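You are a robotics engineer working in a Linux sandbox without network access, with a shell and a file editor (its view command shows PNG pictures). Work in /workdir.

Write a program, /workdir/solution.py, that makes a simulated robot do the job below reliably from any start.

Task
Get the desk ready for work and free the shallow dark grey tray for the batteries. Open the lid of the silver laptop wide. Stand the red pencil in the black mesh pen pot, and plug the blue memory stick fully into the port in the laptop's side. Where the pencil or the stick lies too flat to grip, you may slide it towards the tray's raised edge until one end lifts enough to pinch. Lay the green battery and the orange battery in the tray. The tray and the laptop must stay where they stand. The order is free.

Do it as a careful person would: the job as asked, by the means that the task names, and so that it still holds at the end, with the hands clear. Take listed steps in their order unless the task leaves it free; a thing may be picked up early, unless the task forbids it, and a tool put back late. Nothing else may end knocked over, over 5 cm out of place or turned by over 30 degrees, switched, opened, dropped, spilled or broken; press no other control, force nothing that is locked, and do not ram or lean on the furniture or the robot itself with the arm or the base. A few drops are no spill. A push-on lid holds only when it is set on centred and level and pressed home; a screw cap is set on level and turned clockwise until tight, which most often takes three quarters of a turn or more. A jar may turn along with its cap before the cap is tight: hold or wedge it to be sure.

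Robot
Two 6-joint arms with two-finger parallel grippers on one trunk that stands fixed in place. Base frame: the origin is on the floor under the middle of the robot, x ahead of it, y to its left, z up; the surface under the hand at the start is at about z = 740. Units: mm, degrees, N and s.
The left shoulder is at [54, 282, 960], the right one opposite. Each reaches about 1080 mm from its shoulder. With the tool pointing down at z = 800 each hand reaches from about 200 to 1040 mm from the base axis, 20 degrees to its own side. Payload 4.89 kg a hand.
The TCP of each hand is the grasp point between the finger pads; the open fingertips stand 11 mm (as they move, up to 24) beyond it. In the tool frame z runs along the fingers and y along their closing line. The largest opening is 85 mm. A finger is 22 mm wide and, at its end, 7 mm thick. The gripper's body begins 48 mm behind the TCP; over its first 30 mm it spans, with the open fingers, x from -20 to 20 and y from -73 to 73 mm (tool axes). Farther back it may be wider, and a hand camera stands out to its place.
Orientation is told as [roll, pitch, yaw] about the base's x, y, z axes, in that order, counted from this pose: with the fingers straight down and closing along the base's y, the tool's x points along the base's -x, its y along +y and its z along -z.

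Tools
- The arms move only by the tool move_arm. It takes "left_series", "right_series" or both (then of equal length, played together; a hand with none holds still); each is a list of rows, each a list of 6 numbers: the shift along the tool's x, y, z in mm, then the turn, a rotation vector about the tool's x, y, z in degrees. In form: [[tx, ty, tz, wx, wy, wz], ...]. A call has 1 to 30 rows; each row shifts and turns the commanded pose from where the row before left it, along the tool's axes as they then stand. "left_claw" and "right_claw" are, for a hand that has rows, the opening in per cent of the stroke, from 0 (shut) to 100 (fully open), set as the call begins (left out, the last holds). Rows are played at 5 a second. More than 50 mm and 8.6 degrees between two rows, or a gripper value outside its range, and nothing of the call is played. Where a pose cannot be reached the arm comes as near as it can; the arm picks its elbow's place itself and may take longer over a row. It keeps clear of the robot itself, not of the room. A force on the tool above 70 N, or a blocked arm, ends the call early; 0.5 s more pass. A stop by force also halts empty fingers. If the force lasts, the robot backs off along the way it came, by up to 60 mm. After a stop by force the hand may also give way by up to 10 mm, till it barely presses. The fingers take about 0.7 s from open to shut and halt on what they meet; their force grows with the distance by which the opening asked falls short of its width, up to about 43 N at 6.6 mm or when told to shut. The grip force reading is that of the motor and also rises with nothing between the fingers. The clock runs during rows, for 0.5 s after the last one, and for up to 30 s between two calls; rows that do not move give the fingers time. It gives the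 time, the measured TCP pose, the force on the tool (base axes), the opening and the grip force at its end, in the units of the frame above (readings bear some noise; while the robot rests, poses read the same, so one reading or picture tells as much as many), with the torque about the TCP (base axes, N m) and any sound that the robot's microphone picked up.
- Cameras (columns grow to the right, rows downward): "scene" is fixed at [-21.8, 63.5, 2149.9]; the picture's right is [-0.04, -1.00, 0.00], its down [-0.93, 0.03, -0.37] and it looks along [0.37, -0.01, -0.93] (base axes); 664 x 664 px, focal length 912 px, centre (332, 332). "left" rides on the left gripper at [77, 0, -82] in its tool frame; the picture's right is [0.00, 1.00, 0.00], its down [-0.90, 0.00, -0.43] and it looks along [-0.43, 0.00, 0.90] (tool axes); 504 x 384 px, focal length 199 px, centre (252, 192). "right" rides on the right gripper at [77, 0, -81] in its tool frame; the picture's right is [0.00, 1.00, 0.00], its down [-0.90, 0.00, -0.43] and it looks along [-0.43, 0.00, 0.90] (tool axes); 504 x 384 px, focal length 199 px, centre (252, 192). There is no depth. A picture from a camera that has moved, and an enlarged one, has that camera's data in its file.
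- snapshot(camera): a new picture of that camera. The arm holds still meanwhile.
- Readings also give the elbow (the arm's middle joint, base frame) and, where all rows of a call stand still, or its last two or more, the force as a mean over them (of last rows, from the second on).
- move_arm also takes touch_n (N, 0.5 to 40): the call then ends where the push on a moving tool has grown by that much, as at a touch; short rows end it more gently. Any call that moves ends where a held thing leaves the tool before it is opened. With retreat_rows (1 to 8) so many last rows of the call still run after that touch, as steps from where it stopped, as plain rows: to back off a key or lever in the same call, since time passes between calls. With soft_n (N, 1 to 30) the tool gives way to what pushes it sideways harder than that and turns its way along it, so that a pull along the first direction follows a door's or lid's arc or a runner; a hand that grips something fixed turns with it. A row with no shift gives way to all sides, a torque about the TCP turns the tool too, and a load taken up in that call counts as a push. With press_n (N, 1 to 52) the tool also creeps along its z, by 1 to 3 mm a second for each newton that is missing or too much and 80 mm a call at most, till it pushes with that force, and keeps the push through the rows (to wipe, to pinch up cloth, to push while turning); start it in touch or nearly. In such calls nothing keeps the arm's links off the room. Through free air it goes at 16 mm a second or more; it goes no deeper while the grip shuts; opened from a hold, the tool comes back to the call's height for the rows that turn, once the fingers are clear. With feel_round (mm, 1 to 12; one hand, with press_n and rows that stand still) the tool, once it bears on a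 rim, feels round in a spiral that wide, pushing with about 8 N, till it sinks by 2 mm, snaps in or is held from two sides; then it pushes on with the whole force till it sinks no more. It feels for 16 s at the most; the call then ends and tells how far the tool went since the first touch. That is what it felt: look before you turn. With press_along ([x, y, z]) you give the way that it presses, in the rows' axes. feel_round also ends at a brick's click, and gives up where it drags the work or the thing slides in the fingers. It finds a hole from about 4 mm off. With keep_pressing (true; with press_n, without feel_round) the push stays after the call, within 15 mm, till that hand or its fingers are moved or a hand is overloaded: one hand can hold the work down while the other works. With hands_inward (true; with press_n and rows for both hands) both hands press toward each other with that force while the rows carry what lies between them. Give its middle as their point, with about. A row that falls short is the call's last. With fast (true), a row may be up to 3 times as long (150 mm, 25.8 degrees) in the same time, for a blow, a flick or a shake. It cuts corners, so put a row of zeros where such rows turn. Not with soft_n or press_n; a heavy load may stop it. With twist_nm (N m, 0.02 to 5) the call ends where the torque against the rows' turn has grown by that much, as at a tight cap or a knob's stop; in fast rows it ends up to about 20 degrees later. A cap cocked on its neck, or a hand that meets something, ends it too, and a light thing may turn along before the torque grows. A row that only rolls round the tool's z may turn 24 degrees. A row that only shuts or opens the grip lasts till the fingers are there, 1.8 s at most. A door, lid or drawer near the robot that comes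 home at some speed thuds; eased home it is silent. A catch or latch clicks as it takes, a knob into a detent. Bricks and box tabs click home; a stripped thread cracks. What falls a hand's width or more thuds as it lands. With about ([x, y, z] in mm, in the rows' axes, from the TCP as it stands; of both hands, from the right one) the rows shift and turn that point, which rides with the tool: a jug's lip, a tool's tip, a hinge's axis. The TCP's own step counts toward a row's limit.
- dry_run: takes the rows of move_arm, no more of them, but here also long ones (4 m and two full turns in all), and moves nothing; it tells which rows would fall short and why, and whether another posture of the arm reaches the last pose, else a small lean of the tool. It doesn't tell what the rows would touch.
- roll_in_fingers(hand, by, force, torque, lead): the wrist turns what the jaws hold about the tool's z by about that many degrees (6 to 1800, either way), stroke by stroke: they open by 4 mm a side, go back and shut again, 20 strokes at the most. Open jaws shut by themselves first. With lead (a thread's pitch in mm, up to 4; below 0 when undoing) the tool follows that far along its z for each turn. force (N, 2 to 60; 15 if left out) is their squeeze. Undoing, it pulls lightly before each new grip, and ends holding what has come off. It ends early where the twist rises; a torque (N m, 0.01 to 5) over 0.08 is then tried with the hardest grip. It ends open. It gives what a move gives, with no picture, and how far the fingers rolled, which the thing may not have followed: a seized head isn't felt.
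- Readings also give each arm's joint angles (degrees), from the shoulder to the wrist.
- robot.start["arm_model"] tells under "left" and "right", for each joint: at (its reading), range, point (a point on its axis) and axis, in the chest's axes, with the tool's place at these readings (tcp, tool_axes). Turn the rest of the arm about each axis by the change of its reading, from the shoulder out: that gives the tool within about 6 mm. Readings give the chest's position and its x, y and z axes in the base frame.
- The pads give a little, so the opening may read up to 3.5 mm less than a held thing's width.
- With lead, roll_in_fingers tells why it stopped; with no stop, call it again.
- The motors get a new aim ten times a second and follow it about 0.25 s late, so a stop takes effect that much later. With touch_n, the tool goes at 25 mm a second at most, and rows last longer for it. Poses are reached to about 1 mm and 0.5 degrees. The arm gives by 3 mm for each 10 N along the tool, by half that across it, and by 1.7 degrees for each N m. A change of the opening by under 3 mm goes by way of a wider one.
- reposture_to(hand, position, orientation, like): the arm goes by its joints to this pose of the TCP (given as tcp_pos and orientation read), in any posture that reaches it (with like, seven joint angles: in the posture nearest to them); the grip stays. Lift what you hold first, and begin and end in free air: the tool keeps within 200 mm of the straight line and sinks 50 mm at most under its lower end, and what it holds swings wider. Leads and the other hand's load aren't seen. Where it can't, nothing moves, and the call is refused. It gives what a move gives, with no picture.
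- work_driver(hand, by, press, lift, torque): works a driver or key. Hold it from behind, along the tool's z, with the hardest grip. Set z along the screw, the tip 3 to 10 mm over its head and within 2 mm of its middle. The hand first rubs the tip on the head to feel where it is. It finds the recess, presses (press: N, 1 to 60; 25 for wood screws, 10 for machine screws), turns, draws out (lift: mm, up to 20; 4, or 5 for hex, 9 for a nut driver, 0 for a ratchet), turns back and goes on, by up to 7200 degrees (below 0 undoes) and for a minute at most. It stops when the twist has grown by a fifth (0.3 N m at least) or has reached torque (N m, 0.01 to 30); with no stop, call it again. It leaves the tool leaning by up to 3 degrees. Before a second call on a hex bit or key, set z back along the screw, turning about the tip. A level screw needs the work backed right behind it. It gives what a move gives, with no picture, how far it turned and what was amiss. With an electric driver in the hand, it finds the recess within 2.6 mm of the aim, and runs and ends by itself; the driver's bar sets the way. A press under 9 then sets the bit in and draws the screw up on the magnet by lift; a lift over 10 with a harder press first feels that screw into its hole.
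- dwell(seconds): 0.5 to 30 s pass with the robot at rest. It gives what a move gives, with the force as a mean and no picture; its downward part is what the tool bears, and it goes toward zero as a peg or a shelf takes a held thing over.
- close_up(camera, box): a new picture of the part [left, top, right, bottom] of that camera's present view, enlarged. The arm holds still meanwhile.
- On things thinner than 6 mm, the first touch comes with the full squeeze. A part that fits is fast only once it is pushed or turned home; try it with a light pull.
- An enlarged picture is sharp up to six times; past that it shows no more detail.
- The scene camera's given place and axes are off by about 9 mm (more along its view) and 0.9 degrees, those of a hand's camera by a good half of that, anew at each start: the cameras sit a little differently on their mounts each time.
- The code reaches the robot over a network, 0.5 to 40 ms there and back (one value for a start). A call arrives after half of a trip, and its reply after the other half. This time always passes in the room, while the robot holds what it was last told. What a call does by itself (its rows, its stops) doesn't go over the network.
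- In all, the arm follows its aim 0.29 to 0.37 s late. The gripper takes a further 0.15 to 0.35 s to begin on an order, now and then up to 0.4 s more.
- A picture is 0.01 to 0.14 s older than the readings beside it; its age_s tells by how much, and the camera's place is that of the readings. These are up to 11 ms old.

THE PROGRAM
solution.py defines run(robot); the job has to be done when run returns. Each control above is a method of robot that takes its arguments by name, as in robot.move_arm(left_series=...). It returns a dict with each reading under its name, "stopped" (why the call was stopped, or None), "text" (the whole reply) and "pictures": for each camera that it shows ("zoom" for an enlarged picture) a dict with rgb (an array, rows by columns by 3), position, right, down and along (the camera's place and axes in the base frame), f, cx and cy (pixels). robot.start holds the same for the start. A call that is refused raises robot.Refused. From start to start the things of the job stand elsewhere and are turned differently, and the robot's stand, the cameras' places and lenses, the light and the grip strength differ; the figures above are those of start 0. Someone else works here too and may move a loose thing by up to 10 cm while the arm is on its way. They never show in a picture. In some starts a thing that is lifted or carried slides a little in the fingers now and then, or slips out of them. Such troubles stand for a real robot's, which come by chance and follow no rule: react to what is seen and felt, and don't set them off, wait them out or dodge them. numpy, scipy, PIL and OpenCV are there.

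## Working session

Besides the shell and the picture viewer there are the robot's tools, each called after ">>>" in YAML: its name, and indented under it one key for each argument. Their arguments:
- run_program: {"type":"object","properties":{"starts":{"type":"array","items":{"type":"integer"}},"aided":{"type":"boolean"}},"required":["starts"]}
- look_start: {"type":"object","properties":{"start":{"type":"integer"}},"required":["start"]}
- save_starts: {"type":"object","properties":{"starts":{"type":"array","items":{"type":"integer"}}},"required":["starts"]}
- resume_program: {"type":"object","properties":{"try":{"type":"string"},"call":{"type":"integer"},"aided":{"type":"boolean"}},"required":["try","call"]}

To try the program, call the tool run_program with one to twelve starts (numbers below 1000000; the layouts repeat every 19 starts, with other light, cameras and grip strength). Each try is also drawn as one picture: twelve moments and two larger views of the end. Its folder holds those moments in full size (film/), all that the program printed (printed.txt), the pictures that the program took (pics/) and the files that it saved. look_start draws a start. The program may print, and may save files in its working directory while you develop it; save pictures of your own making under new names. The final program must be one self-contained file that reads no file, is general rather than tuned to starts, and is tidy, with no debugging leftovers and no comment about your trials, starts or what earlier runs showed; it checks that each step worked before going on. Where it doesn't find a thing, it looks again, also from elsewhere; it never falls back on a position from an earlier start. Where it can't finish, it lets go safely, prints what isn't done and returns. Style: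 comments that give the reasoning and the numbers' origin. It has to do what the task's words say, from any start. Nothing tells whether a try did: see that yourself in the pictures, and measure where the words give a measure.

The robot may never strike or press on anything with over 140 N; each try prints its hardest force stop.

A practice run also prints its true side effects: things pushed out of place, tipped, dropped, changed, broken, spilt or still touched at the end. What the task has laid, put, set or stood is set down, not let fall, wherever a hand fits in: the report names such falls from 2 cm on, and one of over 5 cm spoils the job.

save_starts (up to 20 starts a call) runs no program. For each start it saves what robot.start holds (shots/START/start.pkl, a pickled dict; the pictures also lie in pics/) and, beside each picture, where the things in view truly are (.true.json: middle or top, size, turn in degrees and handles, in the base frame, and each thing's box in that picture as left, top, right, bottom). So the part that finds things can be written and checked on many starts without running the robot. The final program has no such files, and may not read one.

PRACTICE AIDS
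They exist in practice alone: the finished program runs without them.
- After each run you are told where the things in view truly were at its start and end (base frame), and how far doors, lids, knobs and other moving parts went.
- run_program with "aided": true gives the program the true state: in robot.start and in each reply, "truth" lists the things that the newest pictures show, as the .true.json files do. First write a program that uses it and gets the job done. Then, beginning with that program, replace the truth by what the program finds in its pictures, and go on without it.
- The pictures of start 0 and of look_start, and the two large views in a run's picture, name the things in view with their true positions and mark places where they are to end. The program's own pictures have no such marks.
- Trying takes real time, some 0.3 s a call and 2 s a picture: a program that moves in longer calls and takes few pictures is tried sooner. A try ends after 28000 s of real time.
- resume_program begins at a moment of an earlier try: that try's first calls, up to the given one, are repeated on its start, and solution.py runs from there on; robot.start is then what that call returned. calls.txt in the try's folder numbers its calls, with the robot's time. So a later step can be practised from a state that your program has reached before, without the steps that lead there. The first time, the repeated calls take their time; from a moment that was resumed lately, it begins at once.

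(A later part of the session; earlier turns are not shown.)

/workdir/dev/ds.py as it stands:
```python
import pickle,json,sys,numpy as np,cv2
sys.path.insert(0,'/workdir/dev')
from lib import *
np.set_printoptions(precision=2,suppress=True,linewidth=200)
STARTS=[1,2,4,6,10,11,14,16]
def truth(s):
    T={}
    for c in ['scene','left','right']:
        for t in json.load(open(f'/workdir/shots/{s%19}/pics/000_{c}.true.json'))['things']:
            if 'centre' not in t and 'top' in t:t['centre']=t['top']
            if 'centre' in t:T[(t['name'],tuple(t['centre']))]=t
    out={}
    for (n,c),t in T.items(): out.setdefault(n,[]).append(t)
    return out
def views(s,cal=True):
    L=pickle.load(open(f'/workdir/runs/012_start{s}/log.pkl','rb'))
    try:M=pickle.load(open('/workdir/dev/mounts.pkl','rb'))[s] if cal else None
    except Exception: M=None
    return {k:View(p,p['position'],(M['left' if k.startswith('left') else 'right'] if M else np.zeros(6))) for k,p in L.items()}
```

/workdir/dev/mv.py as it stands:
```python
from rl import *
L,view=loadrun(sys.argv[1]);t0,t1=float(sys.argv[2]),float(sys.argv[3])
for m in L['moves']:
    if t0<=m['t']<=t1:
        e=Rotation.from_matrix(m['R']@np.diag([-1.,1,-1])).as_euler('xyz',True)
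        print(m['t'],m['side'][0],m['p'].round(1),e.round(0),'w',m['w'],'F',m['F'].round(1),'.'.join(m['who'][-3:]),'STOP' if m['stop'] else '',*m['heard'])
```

>>> run_program:
  starts: [103,105,107,108,109,110,111,112,113,114,115,116]

```text
start 103: the program ran to its end; ended at 361 s after 160 calls; force stops 0; side effects: none; picture: runs/032_start103/film.png
truly, at the start (base frame, mm): laptop lid middle [490.0, 255.0, 805.0], turned to 24.4 degrees (shut 0.0, open 130.0); pencil middle [539.0, -167.0, 744.0], turned 16.0 degrees; pen pot middle [532.0, -296.0, 789.0], turned -103.0 degrees; memory stick middle [440.0, -121.0, 747.0], turned 90.0 degrees; laptop middle [478.0, 254.0, 746.0], turned 8.0 degrees; rechargeable battery middle [420.0, -239.0, 747.0], turned -35.0 degrees; battery tray top [440.0, -100.0, 744.0], turned -90.0 degrees; rechargeable battery middle [408.0, -307.0, 747.0], turned 167.0 degrees; curved monitor middle [765.0, -120.0, 1043.0], turned to 0.0 degrees (shut -3.0, open 14.0); laptop trackpad middle [412.0, 250.0, 751.0], slid to -0.0 (shut 0.0, open 1.0); interface output knob middle [775.0, 162.0, 791.0], turned to 170.0 degrees (shut 0.0, open 270.0); interface gain knob middle [721.0, 211.0, 760.0], turned to 0.0 degrees (shut 0.0, open 270.0)
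truly, at the end (base frame, mm): laptop lid middle [651.0, 266.0, 862.0], turned to 114.3 degrees (shut 0.0, open 130.0); pencil middle [548.0, -299.0, 815.0], turned -13.0 degrees; pen pot middle [532.0, -296.0, 789.0], turned -103.0 degrees; memory stick middle [505.0, 456.0, 746.0], turned -166.0 degrees; laptop middle [478.0, 254.0, 746.0], turned 5.0 degrees; rechargeable battery middle [431.0, -130.0, 751.0], turned 0.0 degrees; battery tray top [440.0, -100.0, 744.0], turned -90.0 degrees; rechargeable battery middle [435.0, -67.0, 751.0], turned 179.0 degrees
truly, parts that move: laptop lid turns from 0 (shut) to 130 (open) degrees: 24.4 at the start, 24.4 to 114.3 on the way, 114.3 at the end; curved monitor turns from -3 (shut) to 14 (open) degrees: 0 at the start, 0 to 0 on the way, 0 at the end; laptop trackpad slides from 0 (shut) to 1 (open) mm: -0 at the start, -0 to -0 on the way, -0 at the end; interface output knob turns from 0 (shut) to 270 (open) degrees: 170 at the start, 170 to 170 on the way, 170 at the end; interface gain knob turns from 0 (shut) to 270 (open) degrees: 0 at the start, 0 to 0 on the way, 0 at the end; left mouse button slides from 0 (shut) to 1 (open) mm: -0 at the start, -0 to -0 on the way, -0 at the end; right mouse button slides from 0 (shut) to 1 (open) mm: -0 at the start, -0 to -0 on the way, -0 at the end; interface line knob turns from 0 (shut) to 270 (open) degrees: 100 at the start, 100 to 100 on the way, 100 at the end
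   185.4 left ['plug_in', 'push_home']  ['heard: snap']
All done.
time 360.8

start 105: the program ran to its end; ended at 452 s after 200 calls; force stops 0; side effects: key tag tipped; key tag was pushed out of place; picture: runs/032_start105/film.png
truly, at the start (base frame, mm): laptop lid middle [490.0, 255.0, 805.0], turned to 24.4 degrees (shut 0.0, open 130.0); pencil middle [399.0, -277.0, 744.0], turned -6.0 degrees; pen pot middle [585.0, -183.0, 789.0], turned -109.0 degrees; memory stick middle [440.0, -121.0, 747.0], turned 90.0 degrees; laptop middle [478.0, 254.0, 746.0], turned 8.0 degrees; rechargeable battery middle [598.0, -262.0, 747.0], turned 74.0 degrees; battery tray top [440.0, -100.0, 744.0], turned -90.0 degrees; rechargeable battery middle [385.0, -212.0, 747.0], turned 4.0 degrees; curved monitor middle [765.0, -120.0, 1043.0], turned to 0.0 degrees (shut -3.0, open 14.0); monitor stand middle [783.0, -118.0, 925.0], turned -89.0 degrees; laptop trackpad middle [412.0, 250.0, 751.0], slid to -0.0 (shut 0.0, open 1.0); battery tray middle [440.0, -100.0, 744.0], turned -90.0 degrees
truly, at the end (base frame, mm): laptop lid middle [650.0, 266.0, 862.0], turned to 113.9 degrees (shut 0.0, open 130.0); pencil middle [601.0, -181.0, 816.0], turned 13.0 degrees; pen pot middle [585.0, -183.0, 789.0], turned -109.0 degrees; memory stick middle [505.0, 456.0, 746.0], turned -171.0 degrees; laptop middle [478.0, 254.0, 746.0], turned 5.0 degrees; rechargeable battery middle [429.0, -115.0, 751.0], turned 1.0 degrees; battery tray top [440.0, -100.0, 744.0], turned -90.0 degrees; rechargeable battery middle [450.0, -68.0, 751.0], turned 0.0 degrees
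truly, parts that move: laptop lid turns from 0 (shut) to 130 (open) degrees: 24.4 at the start, 24.4 to 113.9 on the way, 113.9 at the end; curved monitor turns from -3 (shut) to 14 (open) degrees: 0 at the start, 0 to 0 on the way, 0 at the end; laptop trackpad slides from 0 (shut) to 1 (open) mm: -0 at the start, -0 to -0 on the way, -0 at the end; interface line knob turns from 0 (shut) to 270 (open) degrees: 100 at the start, 100 to 100 on the way, 100 at the end; interface gain knob turns from 0 (shut) to 270 (open) degrees: 0 at the start, 0 to 0 on the way, 0 at the end; interface output knob turns from 0 (shut) to 270 (open) degrees: 170 at the start, 170 to 170 on the way, 170 at the end; left mouse button slides from 0 (shut) to 1 (open) mm: -0 at the start, -0 to -0 on the way, -0 at the end; right mouse button slides from 0 (shut) to 1 (open) mm: -0 at the start, -0 to -0 on the way, -0 at the end
   168.5 left ['settle', 'go'] stopped in row 3 (left hand): the held thing left the tool; the commanded pose is now the measured one []
Trying to plug in the memory stick: the left arm was stopped: stopped in row 3 (left hand): the held thing left the tool; the commanded pose is now the measured one.
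   271.2 left ['plug_in', 'push_home']  ['heard: snap']
All done.
time 452.3

start 107: the program ran to its end; ended at 415 s after 189 calls; force stops 0; side effects: none; picture: runs/032_start107/film.png
truly, at the start (base frame, mm): laptop lid middle [490.0, 305.0, 805.0], turned to 24.4 degrees (shut 0.0, open 130.0); pencil middle [490.0, 38.0, 744.0], turned 139.0 degrees; pen pot middle [578.0, -129.0, 789.0], turned 33.0 degrees; memory stick middle [440.0, -71.0, 747.0], turned 90.0 degrees; laptop middle [478.0, 304.0, 746.0], turned 8.0 degrees; rechargeable battery middle [493.0, -333.0, 747.0], turned 84.0 degrees; battery tray top [440.0, -50.0, 744.0], turned -90.0 degrees; rechargeable battery middle [327.0, -168.0, 747.0], turned -102.0 degrees; curved monitor middle [765.0, -70.0, 1043.0], turned to 0.0 degrees (shut -3.0, open 14.0); laptop trackpad middle [412.0, 300.0, 751.0], slid to -0.0 (shut 0.0, open 1.0)
truly, at the end (base frame, mm): laptop lid middle [650.0, 316.0, 862.0], turned to 113.6 degrees (shut 0.0, open 130.0); pencil middle [578.0, -145.0, 816.0], turned -98.0 degrees; pen pot middle [578.0, -129.0, 789.0], turned 34.0 degrees; memory stick middle [505.0, 506.0, 746.0], turned -174.0 degrees; laptop middle [478.0, 304.0, 746.0], turned 5.0 degrees; rechargeable battery middle [431.0, -84.0, 751.0], turned 0.0 degrees; battery tray top [440.0, -50.0, 744.0], turned -90.0 degrees; rechargeable battery middle [433.0, -19.0, 751.0], turned 179.0 degrees
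truly, parts that move: laptop lid turns from 0 (shut) to 130 (open) degrees: 24.4 at the start, 24.4 to 113.6 on the way, 113.6 at the end; curved monitor turns from -3 (shut) to 14 (open) degrees: 0 at the start, 0 to 0 on the way, 0 at the end; laptop trackpad slides from 0 (shut) to 1 (open) mm: -0 at the start, -0 to -0 on the way, -0 at the end; interface line knob turns from 0 (shut) to 270 (open) degrees: 100 at the start, 100 to 100 on the way, 100 at the end; interface gain knob turns from 0 (shut) to 270 (open) degrees: 0 at the start, 0 to 0 on the way, 0 at the end; interface output knob turns from 0 (shut) to 270 (open) degrees: 170 at the start, 170 to 170 on the way, 170 at the end; left mouse button slides from 0 (shut) to 1 (open) mm: -0 at the start, -0 to -0 on the way, -0 at the end; right mouse button slides from 0 (shut) to 1 (open) mm: -0 at the start, -0 to -0 on the way, -0 at the end
   217.3 left ['plug_in', 'push_home']  ['heard: snap']
All done.
time 414.9

start 108: the program ran to its end; ended at 395 s after 172 calls; force stops 0; side effects: none; picture: runs/032_start108/film.png
truly, at the start (base frame, mm): laptop lid middle [490.0, 255.0, 805.0], turned to 24.4 degrees (shut 0.0, open 130.0); pencil middle [389.0, -31.0, 744.0], turned -163.0 degrees; pen pot middle [579.0, -197.0, 789.0], turned 102.0 degrees; memory stick middle [440.0, -121.0, 747.0], turned 90.0 degrees; laptop middle [478.0, 254.0, 746.0], turned 8.0 degrees; rechargeable battery middle [510.0, -77.0, 747.0], turned 151.0 degrees; battery tray top [440.0, -100.0, 744.0], turned -90.0 degrees; rechargeable battery middle [370.0, -318.0, 747.0], turned -121.0 degrees; curved monitor middle [765.0, -120.0, 1043.0], turned to 0.0 degrees (shut -3.0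, open 14.0); monitor stand middle [783.0, -118.0, 925.0], turned -89.0 degrees; battery tray middle [440.0, -100.0, 744.0], turned -90.0 degrees; laptop trackpad middle [412.0, 250.0, 751.0], slid to -0.0 (shut 0.0, open 1.0)
truly, at the end (base frame, mm): laptop lid middle [650.0, 266.0, 862.0], turned to 113.7 degrees (shut 0.0, open 130.0); pencil middle [575.0, -213.0, 815.0], turned -107.0 degrees; pen pot middle [579.0, -197.0, 789.0], turned 103.0 degrees; memory stick middle [505.0, 456.0, 746.0], turned -174.0 degrees; laptop middle [478.0, 254.0, 746.0], turned 5.0 degrees; rechargeable battery middle [431.0, -133.0, 751.0], turned -180.0 degrees; battery tray top [440.0, -100.0, 744.0], turned -90.0 degrees; rechargeable battery middle [434.0, -66.0, 751.0], turned -180.0 degrees
truly, parts that move: laptop lid turns from 0 (shut) to 130 (open) degrees: 24.4 at the start, 24.4 to 113.7 on the way, 113.7 at the end; curved monitor turns from -3 (shut) to 14 (open) degrees: 0 at the start, 0 to 0 on the way, 0 at the end; laptop trackpad slides from 0 (shut) to 1 (open) mm: -0 at the start, -0 to -0 on the way, -0 at the end; interface line knob turns from 0 (shut) to 270 (open) degrees: 100 at the start, 100 to 100 on the way, 100 at the end; interface gain knob turns from 0 (shut) to 270 (open) degrees: 0 at the start, 0 to 0 on the way, 0 at the end; interface output knob turns from 0 (shut) to 270 (open) degrees: 170 at the start, 170 to 170 on the way, 170 at the end; left mouse button slides from 0 (shut) to 1 (open) mm: -0 at the start, -0 to -0 on the way, -0 at the end; right mouse button slides from 0 (shut) to 1 (open) mm: -0 at the start, -0 to -0 on the way, -0 at the end
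   184.0 left ['plug_in', 'push_home']  ['heard: snap']
All done.
time 394.8

start 109: the program ran to its end; ended at 432 s after 188 calls; force stops 0; side effects: none; picture: runs/032_start109/film.png
truly, at the start (base frame, mm): laptop lid middle [540.0, 255.0, 805.0], turned to 24.4 degrees (shut 0.0, open 130.0); pencil middle [628.0, -186.0, 744.0], turned -38.0 degrees; pen pot middle [393.0, -369.0, 789.0], turned -180.0 degrees; memory stick middle [490.0, -121.0, 747.0], turned 90.0 degrees; laptop middle [528.0, 254.0, 746.0], turned 8.0 degrees; rechargeable battery middle [464.0, -234.0, 747.0], turned 164.0 degrees; battery tray top [490.0, -100.0, 744.0], turned -90.0 degrees; rechargeable battery middle [475.0, -370.0, 747.0], turned -136.0 degrees; curved monitor middle [815.0, -121.0, 1043.0], turned to 0.0 degrees (shut -3.0, open 14.0); laptop trackpad middle [462.0, 250.0, 751.0], slid to -0.0 (shut 0.0, open 1.0); interface gain knob middle [771.0, 210.0, 760.0], turned to 0.0 degrees (shut 0.0, open 270.0); interface line knob middle [783.0, 166.0, 760.0], turned to 100.0 degrees (shut 0.0, open 270.0); interface output knob middle [825.0, 162.0, 791.0], turned to 170.0 degrees (shut 0.0, open 270.0)
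truly, at the end (base frame, mm): laptop lid middle [701.0, 266.0, 862.0], turned to 114.1 degrees (shut 0.0, open 130.0); pencil middle [403.0, -355.0, 816.0], turned 66.0 degrees; pen pot middle [393.0, -369.0, 789.0], turned -180.0 degrees; memory stick middle [555.0, 456.0, 746.0], turned 2.0 degrees; laptop middle [528.0, 254.0, 746.0], turned 5.0 degrees; rechargeable battery middle [480.0, -133.0, 751.0], turned 180.0 degrees; battery tray top [490.0, -100.0, 744.0], turned -90.0 degrees; rechargeable battery middle [482.0, -70.0, 751.0], turned 180.0 degrees
truly, parts that move: laptop lid turns from 0 (shut) to 130 (open) degrees: 24.4 at the start, 24.4 to 114.1 on the way, 114.1 at the end; curved monitor turns from -3 (shut) to 14 (open) degrees: 0 at the start, 0 to 0 on the way, 0 at the end; laptop trackpad slides from 0 (shut) to 1 (open) mm: -0 at the start, -0 to -0 on the way, -0 at the end; interface gain knob turns from 0 (shut) to 270 (open) degrees: 0 at the start, 0 to 0 on the way, 0 at the end; interface line knob turns from 0 (shut) to 270 (open) degrees: 100 at the start, 100 to 100 on the way, 100 at the end; interface output knob turns from 0 (shut) to 270 (open) degrees: 170 at the start, 170 to 170 on the way, 170 at the end; left mouse button slides from 0 (shut) to 1 (open) mm: -0 at the start, -0 to -0 on the way, -0 at the end; right mouse button slides from 0 (shut) to 1 (open) mm: -0 at the start, -0 to -0 on the way, -0 at the end
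   183.9 left ['plug_in', 'push_home']  ['heard: snap']
Trying to lay the orange battery in the tray: the orange battery slipped out of the fingers.
   271.5 right ['recover', 'go'] stopped in row 2 (right hand): the held thing left the tool; the commanded pose is now the measured one []
Trying to free the right hand: the right arm was stopped: stopped in row 2 (right hand): the held thing left the tool; the commanded pose is now the measured one.
   303.7 right ['travel', 'go'] stopped in row 15 (right hand): the held thing left the tool; the commanded pose is now the measured one []
Trying to lay the orange battery in the tray: the right arm was stopped: stopped in row 15 (right hand): the held thing left the tool; the commanded pose is now the measured one.
All done.
time 432.2

start 110: the program ran to its end; ended at 396 s after 186 calls; force stops 0; side effects: none; picture: runs/032_start110/film.png
truly, at the start (base frame, mm): laptop lid middle [540.0, 255.0, 805.0], turned to 24.4 degrees (shut 0.0, open 130.0); pencil middle [384.0, -33.0, 744.0], turned -102.0 degrees; pen pot middle [442.0, -361.0, 789.0], turned 12.0 degrees; memory stick middle [490.0, -121.0, 747.0], turned 90.0 degrees; laptop middle [528.0, 254.0, 746.0], turned 8.0 degrees; rechargeable battery middle [400.0, -187.0, 747.0], turned -127.0 degrees; battery tray top [490.0, -100.0, 744.0], turned -90.0 degrees; rechargeable battery middle [557.0, -179.0, 747.0], turned -168.0 degrees; curved monitor middle [815.0, -121.0, 1043.0], turned to 0.0 degrees (shut -3.0, open 14.0); laptop trackpad middle [462.0, 250.0, 751.0], slid to -0.0 (shut 0.0, open 1.0)
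truly, at the end (base frame, mm): laptop lid middle [701.0, 266.0, 862.0], turned to 114.0 degrees (shut 0.0, open 130.0); pencil middle [437.0, -345.0, 816.0], turned 94.0 degrees; pen pot middle [442.0, -361.0, 789.0], turned 12.0 degrees; memory stick middle [555.0, 456.0, 746.0], turned 2.0 degrees; laptop middle [528.0, 254.0, 746.0], turned 5.0 degrees; rechargeable battery middle [484.0, -134.0, 751.0], turned -180.0 degrees; battery tray top [490.0, -100.0, 744.0], turned -90.0 degrees; rechargeable battery middle [485.0, -71.0, 751.0], turned 180.0 degrees
truly, parts that move: laptop lid turns from 0 (shut) to 130 (open) degrees: 24.4 at the start, 24.4 to 114 on the way, 114 at the end; curved monitor turns from -3 (shut) to 14 (open) degrees: 0 at the start, 0 to 0 on the way, 0 at the end; laptop trackpad slides from 0 (shut) to 1 (open) mm: -0 at the start, -0 to -0 on the way, -0 at the end; interface line knob turns from 0 (shut) to 270 (open) degrees: 100 at the start, 100 to 100 on the way, 100 at the end; interface gain knob turns from 0 (shut) to 270 (open) degrees: 0 at the start, 0 to 0 on the way, 0 at the end; interface output knob turns from 0 (shut) to 270 (open) degrees: 170 at the start, 170 to 170 on the way, 170 at the end; left mouse button slides from 0 (shut) to 1 (open) mm: -0 at the start, -0 to -0 on the way, -0 at the end; right mouse button slides from 0 (shut) to 1 (open) mm: -0 at the start, -0 to -0 on the way, -0 at the end
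   224.0 left ['plug_in', 'push_home']  ['heard: snap']
All done.
time 395.9

start 111: the program ran to its end; ended at 433 s after 191 calls; force stops 0; side effects: none; picture: runs/032_start111/film.png
truly, at the start (base frame, mm): laptop lid middle [490.0, 205.0, 805.0], turned to 24.4 degrees (shut 0.0, open 130.0); pencil middle [383.0, -256.0, 744.0], turned 22.0 degrees; pen pot middle [545.0, -335.0, 789.0], turned 91.0 degrees; memory stick middle [440.0, -171.0, 747.0], turned 90.0 degrees; laptop middle [478.0, 204.0, 746.0], turned 8.0 degrees; rechargeable battery middle [535.0, -449.0, 747.0], turned 106.0 degrees; battery tray top [440.0, -150.0, 744.0], turned -90.0 degrees; rechargeable battery middle [624.0, -334.0, 747.0], turned 100.0 degrees; curved monitor middle [765.0, -171.0, 1043.0], turned to 0.0 degrees (shut -3.0, open 14.0); monitor stand middle [783.0, -168.0, 925.0], turned -89.0 degrees
truly, at the end (base frame, mm): laptop lid middle [650.0, 216.0, 862.0], turned to 113.8 degrees (shut 0.0, open 130.0); pencil middle [546.0, -319.0, 815.0], turned -82.0 degrees; pen pot middle [545.0, -335.0, 789.0], turned 91.0 degrees; memory stick middle [505.0, 406.0, 746.0], turned -1.0 degrees; laptop middle [478.0, 204.0, 746.0], turned 5.0 degrees; rechargeable battery middle [432.0, -182.0, 751.0], turned 180.0 degrees; battery tray top [440.0, -150.0, 744.0], turned -90.0 degrees; rechargeable battery middle [427.0, -121.0, 751.0], turned -180.0 degrees
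truly, parts that move: laptop lid turns from 0 (shut) to 130 (open) degrees: 24.4 at the start, 24.4 to 113.8 on the way, 113.8 at the end; curved monitor turns from -3 (shut) to 14 (open) degrees: 0 at the start, 0 to 0 on the way, 0 at the end; laptop trackpad slides from 0 (shut) to 1 (open) mm: -0 at the start, -0 to -0 on the way, -0 at the end; interface line knob turns from 0 (shut) to 270 (open) degrees: 100 at the start, 100 to 100 on the way, 100 at the end; interface gain knob turns from 0 (shut) to 270 (open) degrees: 0 at the start, 0 to 0 on the way, 0 at the end; interface output knob turns from 0 (shut) to 270 (open) degrees: 170 at the start, 170 to 170 on the way, 170 at the end; left mouse button slides from 0 (shut) to 1 (open) mm: -0 at the start, -0 to -0 on the way, -0 at the end; right mouse button slides from 0 (shut) to 1 (open) mm: -0 at the start, -0 to -0 on the way, -0 at the end
   182.9 left ['plug_in', 'push_home']  ['heard: snap']
   223.0 right ['travel', 'go'] stopped in row 9 (right hand): the held thing left the tool; the commanded pose is now the measured one []
Trying to lay the green battery in the tray: the right arm was stopped: stopped in row 9 (right hand): the held thing left the tool; the commanded pose is now the measured one.
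   254.6 right ['travel', 'go'] stopped in row 12 (right hand): the held thing left the tool; the commanded pose is now the measured one []
Trying to lay the green battery in the tray: the right arm was stopped: stopped in row 12 (right hand): the held thing left the tool; the commanded pose is now the measured one.
All done.
time 433.2

start 112: the program ran to its end; ended at 420 s after 182 calls; force stops 0; side effects: none; picture: runs/032_start112/film.png
truly, at the start (base frame, mm): laptop lid middle [490.0, 255.0, 805.0], turned to 24.4 degrees (shut 0.0, open 130.0); pencil middle [496.0, -184.0, 744.0], turned -85.0 degrees; pen pot middle [567.0, -260.0, 789.0], turned -10.0 degrees; memory stick middle [440.0, -121.0, 747.0], turned 90.0 degrees; laptop middle [478.0, 254.0, 746.0], turned 8.0 degrees; rechargeable battery middle [414.0, -339.0, 747.0], turned 68.0 degrees; battery tray top [440.0, -100.0, 744.0], turned -90.0 degrees; rechargeable battery middle [342.0, -165.0, 747.0], turned -51.0 degrees; curved monitor middle [765.0, -120.0, 1043.0], turned to 0.0 degrees (shut -3.0, open 14.0); monitor stand middle [783.0, -118.0, 925.0], turned -89.0 degrees; interface output knob middle [775.0, 162.0, 791.0], turned to 170.0 degrees (shut 0.0, open 270.0); interface gain knob middle [721.0, 211.0, 760.0], turned to 0.0 degrees (shut 0.0, open 270.0); battery tray middle [440.0, -100.0, 744.0], turned -90.0 degrees; interface line knob middle [733.0, 166.0, 760.0], turned to 100.0 degrees (shut 0.0, open 270.0); laptop trackpad middle [412.0, 250.0, 751.0], slid to -0.0 (shut 0.0, open 1.0); audio interface middle [782.0, 200.0, 762.0], turned -76.0 degrees
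truly, at the end (base frame, mm): laptop lid middle [650.0, 266.0, 862.0], turned to 113.8 degrees (shut 0.0, open 130.0); pencil middle [563.0, -274.0, 815.0], turned 72.0 degrees; pen pot middle [567.0, -260.0, 789.0], turned -9.0 degrees; memory stick middle [505.0, 456.0, 746.0], turned -173.0 degrees; laptop middle [478.0, 254.0, 746.0], turned 5.0 degrees; rechargeable battery middle [431.0, -131.0, 751.0], turned 0.0 degrees; battery tray top [440.0, -100.0, 744.0], turned -90.0 degrees; rechargeable battery middle [431.0, -67.0, 751.0], turned 0.0 degrees
truly, parts that move: laptop lid turns from 0 (shut) to 130 (open) degrees: 24.4 at the start, 24.4 to 113.8 on the way, 113.8 at the end; curved monitor turns from -3 (shut) to 14 (open) degrees: 0 at the start, 0 to 0 on the way, 0 at the end; interface output knob turns from 0 (shut) to 270 (open) degrees: 170 at the start, 170 to 170 on the way, 170 at the end; interface gain knob turns from 0 (shut) to 270 (open) degrees: 0 at the start, 0 to 0 on the way, 0 at the end; interface line knob turns from 0 (shut) to 270 (open) degrees: 100 at the start, 100 to 100 on the way, 100 at the end; laptop trackpad slides from 0 (shut) to 1 (open) mm: -0 at the start, -0 to -0 on the way, -0 at the end; left mouse button slides from 0 (shut) to 1 (open) mm: -0 at the start, -0 to -0 on the way, -0 at the end; right mouse button slides from 0 (shut) to 1 (open) mm: -0 at the start, -0 to -0 on the way, -0 at the end
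   187.3 left ['plug_in', 'push_home']  ['heard: snap']
Trying to stand the pencil in the pot: held like this, the pencil does not reach the pot's floor.
All done.
time 419.5

start 113: the program ran to its end; ended at 398 s after 164 calls; force stops 0; side effects: none; picture: runs/032_start113/film.png
truly, at the start (base frame, mm): laptop lid middle [540.0, 255.0, 805.0], turned to 24.4 degrees (shut 0.0, open 130.0); pencil middle [457.0, 18.0, 744.0], turned 147.0 degrees; pen pot middle [628.0, -250.0, 789.0], turned -4.0 degrees; memory stick middle [490.0, -121.0, 747.0], turned 90.0 degrees; laptop middle [528.0, 254.0, 746.0], turned 8.0 degrees; rechargeable battery middle [522.0, -378.0, 747.0], turned 59.0 degrees; battery tray top [490.0, -100.0, 744.0], turned -90.0 degrees; rechargeable battery middle [460.0, -292.0, 747.0], turned -110.0 degrees; curved monitor middle [815.0, -121.0, 1043.0], turned to 0.0 degrees (shut -3.0, open 14.0); laptop trackpad middle [462.0, 250.0, 751.0], slid to -0.0 (shut 0.0, open 1.0); battery tray middle [490.0, -100.0, 744.0], turned -90.0 degrees
truly, at the end (base frame, mm): laptop lid middle [701.0, 266.0, 862.0], turned to 114.1 degrees (shut 0.0, open 130.0); pencil middle [620.0, -264.0, 816.0], turned -111.0 degrees; pen pot middle [628.0, -250.0, 789.0], turned -4.0 degrees; memory stick middle [555.0, 456.0, 746.0], turned -21.0 degrees; laptop middle [528.0, 254.0, 746.0], turned 5.0 degrees; rechargeable battery middle [484.0, -132.0, 751.0], turned 0.0 degrees; battery tray top [490.0, -100.0, 744.0], turned -90.0 degrees; rechargeable battery middle [480.0, -68.0, 751.0], turned -180.0 degrees
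truly, parts that move: laptop lid turns from 0 (shut) to 130 (open) degrees: 24.4 at the start, 24.4 to 114.1 on the way, 114.1 at the end; curved monitor turns from -3 (shut) to 14 (open) degrees: 0 at the start, 0 to 0 on the way, 0 at the end; laptop trackpad slides from 0 (shut) to 1 (open) mm: -0 at the start, -0 to -0 on the way, -0 at the end; interface line knob turns from 0 (shut) to 270 (open) degrees: 100 at the start, 100 to 100 on the way, 100 at the end; interface gain knob turns from 0 (shut) to 270 (open) degrees: 0 at the start, 0 to 0 on the way, 0 at the end; interface output knob turns from 0 (shut) to 270 (open) degrees: 170 at the start, 170 to 170 on the way, 170 at the end; left mouse button slides from 0 (shut) to 1 (open) mm: -0 at the start, -0 to -0 on the way, -0 at the end; right mouse button slides from 0 (shut) to 1 (open) mm: -0 at the start, -0 to -0 on the way, -0 at the end
Trying to plug in the memory stick: the memory stick is no longer where it was seen.
   218.9 left ['plug_in', 'push_home']  ['heard: snap']
All done.
time 398.4

start 114: the program ran to its end; ended at 366 s after 159 calls; force stops 0; side effects: none; picture: runs/032_start114/film.png
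truly, at the start (base frame, mm): laptop lid middle [490.0, 255.0, 805.0], turned to 24.4 degrees (shut 0.0, open 130.0); pencil middle [391.0, -28.0, 744.0], turned 2.0 degrees; pen pot middle [571.0, -223.0, 789.0], turned 98.0 degrees; memory stick middle [440.0, -121.0, 747.0], turned 90.0 degrees; laptop middle [478.0, 254.0, 746.0], turned 8.0 degrees; rechargeable battery middle [329.0, -323.0, 747.0], turned -123.0 degrees; battery tray top [440.0, -100.0, 744.0], turned -90.0 degrees; rechargeable battery middle [342.0, -167.0, 747.0], turned 154.0 degrees; curved monitor middle [765.0, -121.0, 1043.0], turned to 0.0 degrees (shut -3.0, open 14.0); interface gain knob middle [721.0, 210.0, 760.0], turned to 0.0 degrees (shut 0.0, open 270.0); laptop lead plug middle [541.0, 447.0, 746.0], turned 97.0 degrees; interface output knob middle [775.0, 162.0, 791.0], turned to 170.0 degrees (shut 0.0, open 270.0); laptop trackpad middle [412.0, 250.0, 751.0], slid to -0.0 (shut 0.0, open 1.0); interface line knob middle [733.0, 166.0, 760.0], turned to 100.0 degrees (shut 0.0, open 270.0); audio interface middle [782.0, 200.0, 762.0], turned -76.0 degrees; plastic token middle [522.0, 502.0, 742.0], turned -90.0 degrees
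truly, at the end (base frame, mm): laptop lid middle [651.0, 266.0, 862.0], turned to 114.0 degrees (shut 0.0, open 130.0); pencil middle [565.0, -237.0, 814.0], turned 67.0 degrees; pen pot middle [571.0, -223.0, 789.0], turned 98.0 degrees; memory stick middle [505.0, 456.0, 746.0], turned -169.0 degrees; laptop middle [478.0, 254.0, 746.0], turned 5.0 degrees; rechargeable battery middle [433.0, -133.0, 751.0], turned 180.0 degrees; battery tray top [440.0, -100.0, 744.0], turned -90.0 degrees; rechargeable battery middle [433.0, -69.0, 751.0], turned 180.0 degrees
truly, parts that move: laptop lid turns from 0 (shut) to 130 (open) degrees: 24.4 at the start, 24.4 to 114 on the way, 114 at the end; curved monitor turns from -3 (shut) to 14 (open) degrees: 0 at the start, 0 to 0 on the way, 0 at the end; interface gain knob turns from 0 (shut) to 270 (open) degrees: 0 at the start, 0 to 0 on the way, 0 at the end; interface output knob turns from 0 (shut) to 270 (open) degrees: 170 at the start, 170 to 170 on the way, 170 at the end; laptop trackpad slides from 0 (shut) to 1 (open) mm: -0 at the start, -0 to -0 on the way, -0 at the end; interface line knob turns from 0 (shut) to 270 (open) degrees: 100 at the start, 100 to 100 on the way, 100 at the end; left mouse button slides from 0 (shut) to 1 (open) mm: -0 at the start, -0 to -0 on the way, -0 at the end; right mouse button slides from 0 (shut) to 1 (open) mm: -0 at the start, -0 to -0 on the way, -0 at the end
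   186.4 left ['plug_in', 'push_home']  ['heard: snap']
All done.
time 365.8

start 115: the program ran to its end; ended at 475 s after 206 calls; force stops 0; side effects: none; picture: runs/032_start115/film.png
truly, at the start (base frame, mm): laptop lid middle [440.0, 305.0, 805.0], turned to 24.4 degrees (shut 0.0, open 130.0); pencil middle [438.0, -10.0, 744.0], turned -84.0 degrees; pen pot middle [537.0, -299.0, 789.0], turned -149.0 degrees; memory stick middle [390.0, -71.0, 747.0], turned 90.0 degrees; laptop middle [428.0, 304.0, 746.0], turned 8.0 degrees; rechargeable battery middle [308.0, -15.0, 747.0], turned 27.0 degrees; battery tray top [390.0, -50.0, 744.0], turned -90.0 degrees; rechargeable battery middle [551.0, -210.0, 747.0], turned 69.0 degrees; curved monitor middle [715.0, -70.0, 1043.0], turned to 0.0 degrees (shut -3.0, open 14.0); interface gain knob middle [671.0, 261.0, 760.0], turned to 0.0 degrees (shut 0.0, open 270.0); interface output knob middle [725.0, 212.0, 791.0], turned to 170.0 degrees (shut 0.0, open 270.0); interface line knob middle [683.0, 216.0, 760.0], turned to 100.0 degrees (shut 0.0, open 270.0); laptop trackpad middle [362.0, 300.0, 751.0], slid to -0.0 (shut 0.0, open 1.0); audio interface middle [732.0, 250.0, 762.0], turned -76.0 degrees; laptop lead middle [765.0, 350.0, 745.0]; plastic token middle [472.0, 552.0, 742.0], turned -90.0 degrees
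truly, at the end (base frame, mm): laptop lid middle [600.0, 316.0, 862.0], turned to 114.0 degrees (shut 0.0, open 130.0); pencil middle [550.0, -292.0, 814.0], turned -149.0 degrees; pen pot middle [537.0, -299.0, 789.0], turned -149.0 degrees; memory stick middle [455.0, 506.0, 746.0], turned -3.0 degrees; laptop middle [428.0, 304.0, 746.0], turned 5.0 degrees; rechargeable battery middle [379.0, -80.0, 751.0], turned 0.0 degrees; battery tray top [390.0, -50.0, 744.0], turned -90.0 degrees; rechargeable battery middle [405.0, -67.0, 751.0], turned -1.0 degrees
truly, parts that move: laptop lid turns from 0 (shut) to 130 (open) degrees: 24.4 at the start, 24.4 to 114 on the way, 114 at the end; curved monitor turns from -3 (shut) to 14 (open) degrees: 0 at the start, 0 to 0 on the way, 0 at the end; interface gain knob turns from 0 (shut) to 270 (open) degrees: 0 at the start, 0 to 0 on the way, 0 at the end; interface output knob turns from 0 (shut) to 270 (open) degrees: 170 at the start, 170 to 170 on the way, 170 at the end; interface line knob turns from 0 (shut) to 270 (open) degrees: 100 at the start, 100 to 100 on the way, 100 at the end; laptop trackpad slides from 0 (shut) to 1 (open) mm: -0 at the start, -0 to -0 on the way, -0 at the end; left mouse button slides from 0 (shut) to 1 (open) mm: -0 at the start, -0 to -0 on the way, -0 at the end; right mouse button slides from 0 (shut) to 1 (open) mm: -0 at the start, -0 to -0 on the way, -0 at the end
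Trying to plug in the memory stick: the memory stick is no longer where it was seen.
   254.2 left ['plug_in', 'push_home']  ['heard: snap']
   346.8 right ['pick', 'go'] stopped in row 4 (right hand): the held thing left the tool; the commanded pose is now the measured one []
Trying to lay the orange battery in the tray: the right arm was stopped: stopped in row 4 (right hand): the held thing left the tool; the commanded pose is now the measured one.
   SHORT ['attempt', 'stand_pencil', 'go'] ["right hand out of reach, approached as far as the arm can: row 1 (row 1: the arm would meet the robot's body; short by 6.0 mm and 0.0 degrees)"]
Trying to stand the pencil in the pot: the right arm could not reach a pose.
   SHORT ['look_from', 'travel', 'go'] ["right hand out of reach, approached as far as the arm can: row 2 (row 2: the arm would meet the robot's body; short by 20.0 mm and 7.0 degrees)"]
Trying to stand the pencil in the pot: the right arm could not reach a pose.
   SHORT ['look_from', 'travel', 'go'] ["right hand out of reach, approached as far as the arm can: row 2 (row 2: the arm would meet the robot's body; short by 18.0 mm and 7.0 degrees)"]
Trying to stand the pencil in the pot: the right arm could not reach a pose.
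   SHORT ['look_from', 'travel', 'go'] ["right hand out of reach, approached as far as the arm can: row 2 (row 2: the arm would meet the robot's body; short by 20.0 mm and 7.0 degrees)"]
Trying to stand the pencil in the pot: the right arm could not reach a pose.
   SHORT ['look_from', 'travel', 'go'] ["right hand out of reach, approached as far as the arm can: row 2 (row 2: the arm would meet the robot's body; short by 20.0 mm and 7.0 degrees)"]
Trying to stand the pencil in the pot: the right arm could not reach a pose.
   SHORT ['look_from', 'travel', 'go'] ["right hand out of reach, approached as far as the arm can: row 2 (row 2: the arm would meet the robot's body; short by 20.0 mm and 7.0 degrees)"]
Trying to stand the pencil in the pot: the right arm could not reach a pose.
Not done: stand the pencil in the pot.
time 474.5

start 116: the program ran to its end; ended at 367 s after 162 calls; force stops 0; side effects: none; picture: runs/032_start116/film.png
truly, at the start (base frame, mm): laptop lid middle [490.0, 205.0, 805.0], turned to 24.4 degrees (shut 0.0, open 130.0); pencil middle [522.0, -301.0, 744.0], turned 6.0 degrees; pen pot middle [562.0, -406.0, 789.0], turned 135.0 degrees; memory stick middle [440.0, -171.0, 747.0], turned 90.0 degrees; laptop middle [478.0, 204.0, 746.0], turned 8.0 degrees; rechargeable battery middle [334.0, -116.0, 747.0], turned -163.0 degrees; battery tray top [440.0, -150.0, 744.0], turned -90.0 degrees; rechargeable battery middle [461.0, -368.0, 747.0], turned 65.0 degrees; curved monitor middle [765.0, -171.0, 1043.0], turned to 0.0 degrees (shut -3.0, open 14.0); laptop trackpad middle [412.0, 200.0, 751.0], slid to -0.0 (shut 0.0, open 1.0); monitor stand middle [783.0, -168.0, 925.0], turned -89.0 degrees
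truly, at the end (base frame, mm): laptop lid middle [651.0, 216.0, 862.0], turned to 114.4 degrees (shut 0.0, open 130.0); pencil middle [560.0, -390.0, 815.0], turned -61.0 degrees; pen pot middle [562.0, -406.0, 789.0], turned 135.0 degrees; memory stick middle [505.0, 406.0, 746.0], turned -9.0 degrees; laptop middle [478.0, 204.0, 746.0], turned 5.0 degrees; rechargeable battery middle [430.0, -183.0, 751.0], turned -180.0 degrees; battery tray top [440.0, -150.0, 744.0], turned -90.0 degrees; rechargeable battery middle [432.0, -117.0, 751.0], turned 0.0 degrees
truly, parts that move: laptop lid turns from 0 (shut) to 130 (open) degrees: 24.4 at the start, 24.4 to 114.4 on the way, 114.4 at the end; curved monitor turns from -3 (shut) to 14 (open) degrees: 0 at the start, 0 to 0 on the way, 0 at the end; laptop trackpad slides from 0 (shut) to 1 (open) mm: -0 at the start, -0 to -0 on the way, -0 at the end; interface line knob turns from 0 (shut) to 270 (open) degrees: 100 at the start, 100 to 100 on the way, 100 at the end; interface gain knob turns from 0 (shut) to 270 (open) degrees: 0 at the start, 0 to 0 on the way, 0 at the end; interface output knob turns from 0 (shut) to 270 (open) degrees: 170 at the start, 170 to 170 on the way, 170 at the end; left mouse button slides from 0 (shut) to 1 (open) mm: -0 at the start, -0 to -0 on the way, -0 at the end; right mouse button slides from 0 (shut) to 1 (open) mm: -0 at the start, -0 to -0 on the way, -0 at the end
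   185.7 left ['plug_in', 'push_home']  ['heard: snap']
   331.1 right ['stand_pencil', 'lower_pencil'] stopped in row 23 (right hand): the held thing left the tool; the commanded pose is now the measured one []
Seeing where the pencil went: the pencil slipped out of the fingers.
All done.
time 366.6
```

```bash
cd /workdir/dev; python mv.py 032_start105 158 275 | grep -v "look_from\|park" | cut -c1-130; python rl.py 032_start105 | grep "t1[5-9][0-9]\|t2[0-7][0-9]" | grep -o "^\[[0-9]*\] t[0-9]* [a-z_.]*\|memory.\{0,36\}\|clutter [0-9]*" | tr '\n' ' ' | sed 's/\[\([0-9]*\)\] t/\n[\1] t/g' | cut -c1-170; python rl.py 032_start105 3 26 27 28 29 30 31 >/dev/null;  python mv.py 032_start115 405 480 | cut -c1-130
```

```text
158.1 l [ 439.6 -127.1  793.8] [ 0.  0. 90.] w 17.1 F [-0.4 -1.  -0.1] plug_in.pick.go 
164.9 l [498.  407.9 806.1] [ -0.   0. -66.] w 16.8 F [-0.4  0.   0.3] push_home.travel.go 
167.1 l [503.2 479.7 774.3] [ -0.   0. -86.] w 16.8 F [-0.4  0.2 -0.7] push_home.travel.go 
168.5 l [503.1 479.7 774.4] [ -0.   0. -86.] w 0.0 F [ 0.8 -0.5 -0.2] push_home.settle.go STOP
169.6 l [503.1 478.5 815.6] [ -0.   0. -86.] w 0.0 F [ 0.7 -0.3  0.2] attempt.recover.go 
223.4 l [529.5 483.4 895.7] [   0.   -0. -100.] w 28.8 F [-0.5 -0.1  0. ] pick.travel.go 
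228.5 l [526.  474.4 901.1] [  0.   0. -90.] w 0.0 F [ 0.4 -0.2 -0.1] slide_free.travel.go 
233.6 l [520.8 459.7 801.6] [  0.   0. -90.] w 0.0 F [0.5 0.7 0.4] lay_fingertips.travel.go 
234.7 l [520.3 459.2 781.2] [  0.  -0. -90.] w 0.0 F [ 1.4  0.2 -0.2] lay_fingertips.feel.go 
237.1 l [520.8 459.1 770.9] [  0.   0. -90.] w 0.0 F [-0.6  0.5 -0.7] drag.lay_fingertips.feel STOP
240.3 l [490.9 477.1 770.8] [  0.   0. -90.] w 0.0 F [ 1.1 -1.   5.7] slide_free.drag.go 
241.3 l [488.1 477.4 799.1] [  0.   0. -90.] w 0.0 F [0.7 0.  0.6] slide_free.drag.go 
244.0 l [495.2 498.6 892.8] [  -0.   -0. -103.] w 29.0 F [-0.3  0.3 -0.4] pick.travel.go 
248.7 l [494.7 496.9 794.5] [  -0.   -0. -103.] w 29.0 F [0.3 0.2 0.4] plug_in.pick.go 
250.0 l [493.8 496.6 772. ] [  -0.   -0. -102.] w 29.0 F [-0.6  0.5 -0.2] pick.feel.go 
252.2 l [494.5 497.6 763.6] [  -0.   -0. -102.] w 29.0 F [0.5 0.2 0. ] plug_in.pick.feel STOP
253.4 l [495.1 496.6 765.8] [  -0.    0. -103.] w 29.0 F [0.1 0.1 0.4] pick.settle.go 
254.7 l [495.9 497.  765.1] [   0.    0. -103.] w 29.0 F [-0.5  0.5 -0.9] pick.settle.go 
256.9 l [495.9 496.9 765.2] [   0.    0. -103.] w 16.9 F [ 0.2  0.1 -0.2] plug_in.pick.grip 
258.3 l [495.2 496.6 790.3] [   0.    0. -103.] w 16.9 F [-0.3 -0.2  0. ] plug_in.pick.go 
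260.6 l [503.7 480.  775.1] [  0.  -0. -86.] w 16.9 F [0.6 0.1 0.6] push_home.travel.go 
261.8 l [503.7 480.  775.2] [  0.  -0. -86.] w 16.9 F [-0.2 -0.2  0.3] push_home.settle.go 
263.0 l [503.5 479.7 774.1] [  0.   0. -86.] w 16.8 F [-0.6  0.  -0.3] push_home.settle.go 
264.3 l [502.8 473.2 772.9] [  0.   0. -86.] w 16.8 F [ 0.9  0.2 -0.8] push_home.feel.go 
266.7 l [503.3 472.1 765.1] [  0.   0. -86.] w 16.8 F [0.  0.5 0.2] plug_in.push_home.feel STOP
267.9 l [503.4 472.1 768.1] [  0.   0. -86.] w 16.8 F [-0.6  0.6  0. ] push_home.settle.go 
271.2 l [504.1 461.5 768. ] [  0.   0. -86.] w 16.8 F [ 0.2 -1.5 -0.8] attempt.plug_in.push_home STOP heard: snap
272.6 l [504.1 461.6 767.9] [  0.  -0. -86.] w 16.8 F [ 1.  -2.6 -0.3] plug_in.leave_in_port.go 
274.0 l [504.1 461.6 767.9] [  0.  -0. -86.] w 16.8 F [ 1.1 -3.7 -0.4] plug_in.leave_in_port.go 

[20] t150 pick.locate memory [ 439.9 -119.9  743.5] 90 q0.79; 
[21] t180 survey.note_tray memory [ 258.3 -533.4  743.5] 0 q0.00; 
[22] t188 survey.note_tray memory [ 258.3 -724.4  743.5] 0 q0.00; 
[23] t192 survey.note_tray memory [ 258.3 -404.3  743.5] 0 q0.00; 
[24] t198 survey.note_tray memory [ 258.3 -595.6  743.5] 0 q0.00; 
[25] t205 survey.note_tray memory [ 258.3 -594.6  743.5] 0 q0.00; 
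[26] t216 survey.note_tray memory [526.6 477.2 743.5] -100 q0.71; 
[27] t223 look_closely.note_tray memory [524.3 473.7 743.5] -104 q0.91;  me clutter 492 
[28] t228 look_closely.note_tray memory [524.1 473.6 743.5] -105 q0.91;  me clutter 489 
[29] t244 look_closely.note_tray memory [494.1 491.3 743.5] -102 q0.90;  me clutter 311 
[30] t249 pick.locate memory [493.8 490.5 743.5] -103 q0.91; 
[31] t263 plug_in.push_home memory [503.9 471.8 752.6] -85 q0.87;  fit 
407.5 r [ 411.  -120.  1219.6] [-0.  0.  0.] w 85.3 F [-0.2  0.   0.3] look_from.travel.go 
413.0 r [ 411.  -120.  1219.6] [-0.  0.  0.] w 85.3 F [ 0.2 -0.2 -0.3] look_from.travel.go 
422.9 r [432.   44.8 895.9] [ -0.   0. -84.] w 21.8 F [ 0.1 -0.5  0.5] pick.travel.go 
426.9 r [435.   44.2 796.4] [ -0.   0. -84.] w 21.8 F [ 0.3 -0.1  0.2] stand_pencil.pick.go 
428.2 r [434.3  45.3 773.7] [ -0.   0. -84.] w 21.8 F [-0.1  0.6 -0.1] pick.feel.go 
430.7 r [433.   44.7 764.1] [ -0.   0. -84.] w 21.8 F [0.3 0.5 0.7] stand_pencil.pick.feel STOP
432.0 r [431.8  43.4 765.1] [ -0.   0. -84.] w 21.8 F [ 0.4  0.  -0.2] pick.settle.go 
433.3 r [433.1  44.5 764.9] [  0.   0. -85.] w 21.8 F [0.1 0.2 0. ] pick.settle.go 
435.3 r [433.1  44.6 765. ] [  1.  -0. -85.] w 7.5 F [-0.5 -0.1  0.4] stand_pencil.pick.grip 
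436.8 r [433.5  44.  789.1] [  1.  -0. -85.] w 7.5 F [-1.1 -0.1  0.3] stand_pencil.pick.go 
443.8 r [ 516.9 -229.9  986.5] [   1.   61. -149.] w 7.5 F [0.3 0.6 0.3] lower_pencil.travel.go 
445.8 r [ 583.1 -273.6 1002.7] [   0.   70. -150.] w 7.5 F [-0.2 -0.4  0.4] lower_pencil.travel.go 
451.5 r [ 550.1 -291.7  897.3] [   0.   70. -150.] w 7.5 F [0.5 0.  0.5] attempt.stand_pencil.lower_pencil 
452.5 r [ 550.1 -291.6  897.4] [   0.   70. -150.] w 7.5 F [-0.4  0.1 -0.5] lower_pencil.feel.go 
455.9 r [ 545.7 -293.2  884.4] [   0.   70. -150.] w 7.5 F [-0.1 -0.1  0.2] stand_pencil.lower_pencil.feel STOP
458.3 r [ 545.7 -293.2  884.4] [   0.   70. -150.] w 29.6 F [ 0.4 -0.3 -0.1] attempt.stand_pencil.grip 
459.6 r [ 506.  -317.5  902.1] [   0.   70. -150.] w 29.6 F [-0.2  0.8 -0.4] attempt.stand_pencil.go 
460.4 r [ 504.9 -317.3  924.7] [   0.   70. -150.] w 29.6 F [-0.3 -0.1  1.1] attempt.stand_pencil.go 
462.4 r [ 504.9 -317.3  924.7] [   0.   70. -150.] w 85.1 F [-1.3 -0.8  0.1] look_from.travel.go 
463.4 r [ 504.9 -317.3  924.7] [   0.   70. -150.] w 85.1 F [-0.6  1.3  0.7] look_from.travel.go 
464.5 r [ 504.9 -317.3  924.7] [   0.   70. -150.] w 85.1 F [0.3 0.8 0. ] look_from.travel.go 
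465.6 r [ 504.9 -317.3  924.7] [   0.   70. -150.] w 85.1 F [-0.2 -0.3 -0.1] look_from.travel.go 
466.8 r [ 504.9 -317.3  924.7] [   0.   70. -150.] w 85.1 F [0.4 0.6 0.7] look_from.travel.go 
473.5 r [ 402.7 -460.9 1229.3] [40.  0. -0.] w 85.1 F [ 0.5 -0.3  0.7] park.travel.go 
474.5 r [ 402.8 -460.9 1229.3] [40.  0. -0.] w 85.1 F [-0.1 -0.1 -0.4] park.travel.go 
```

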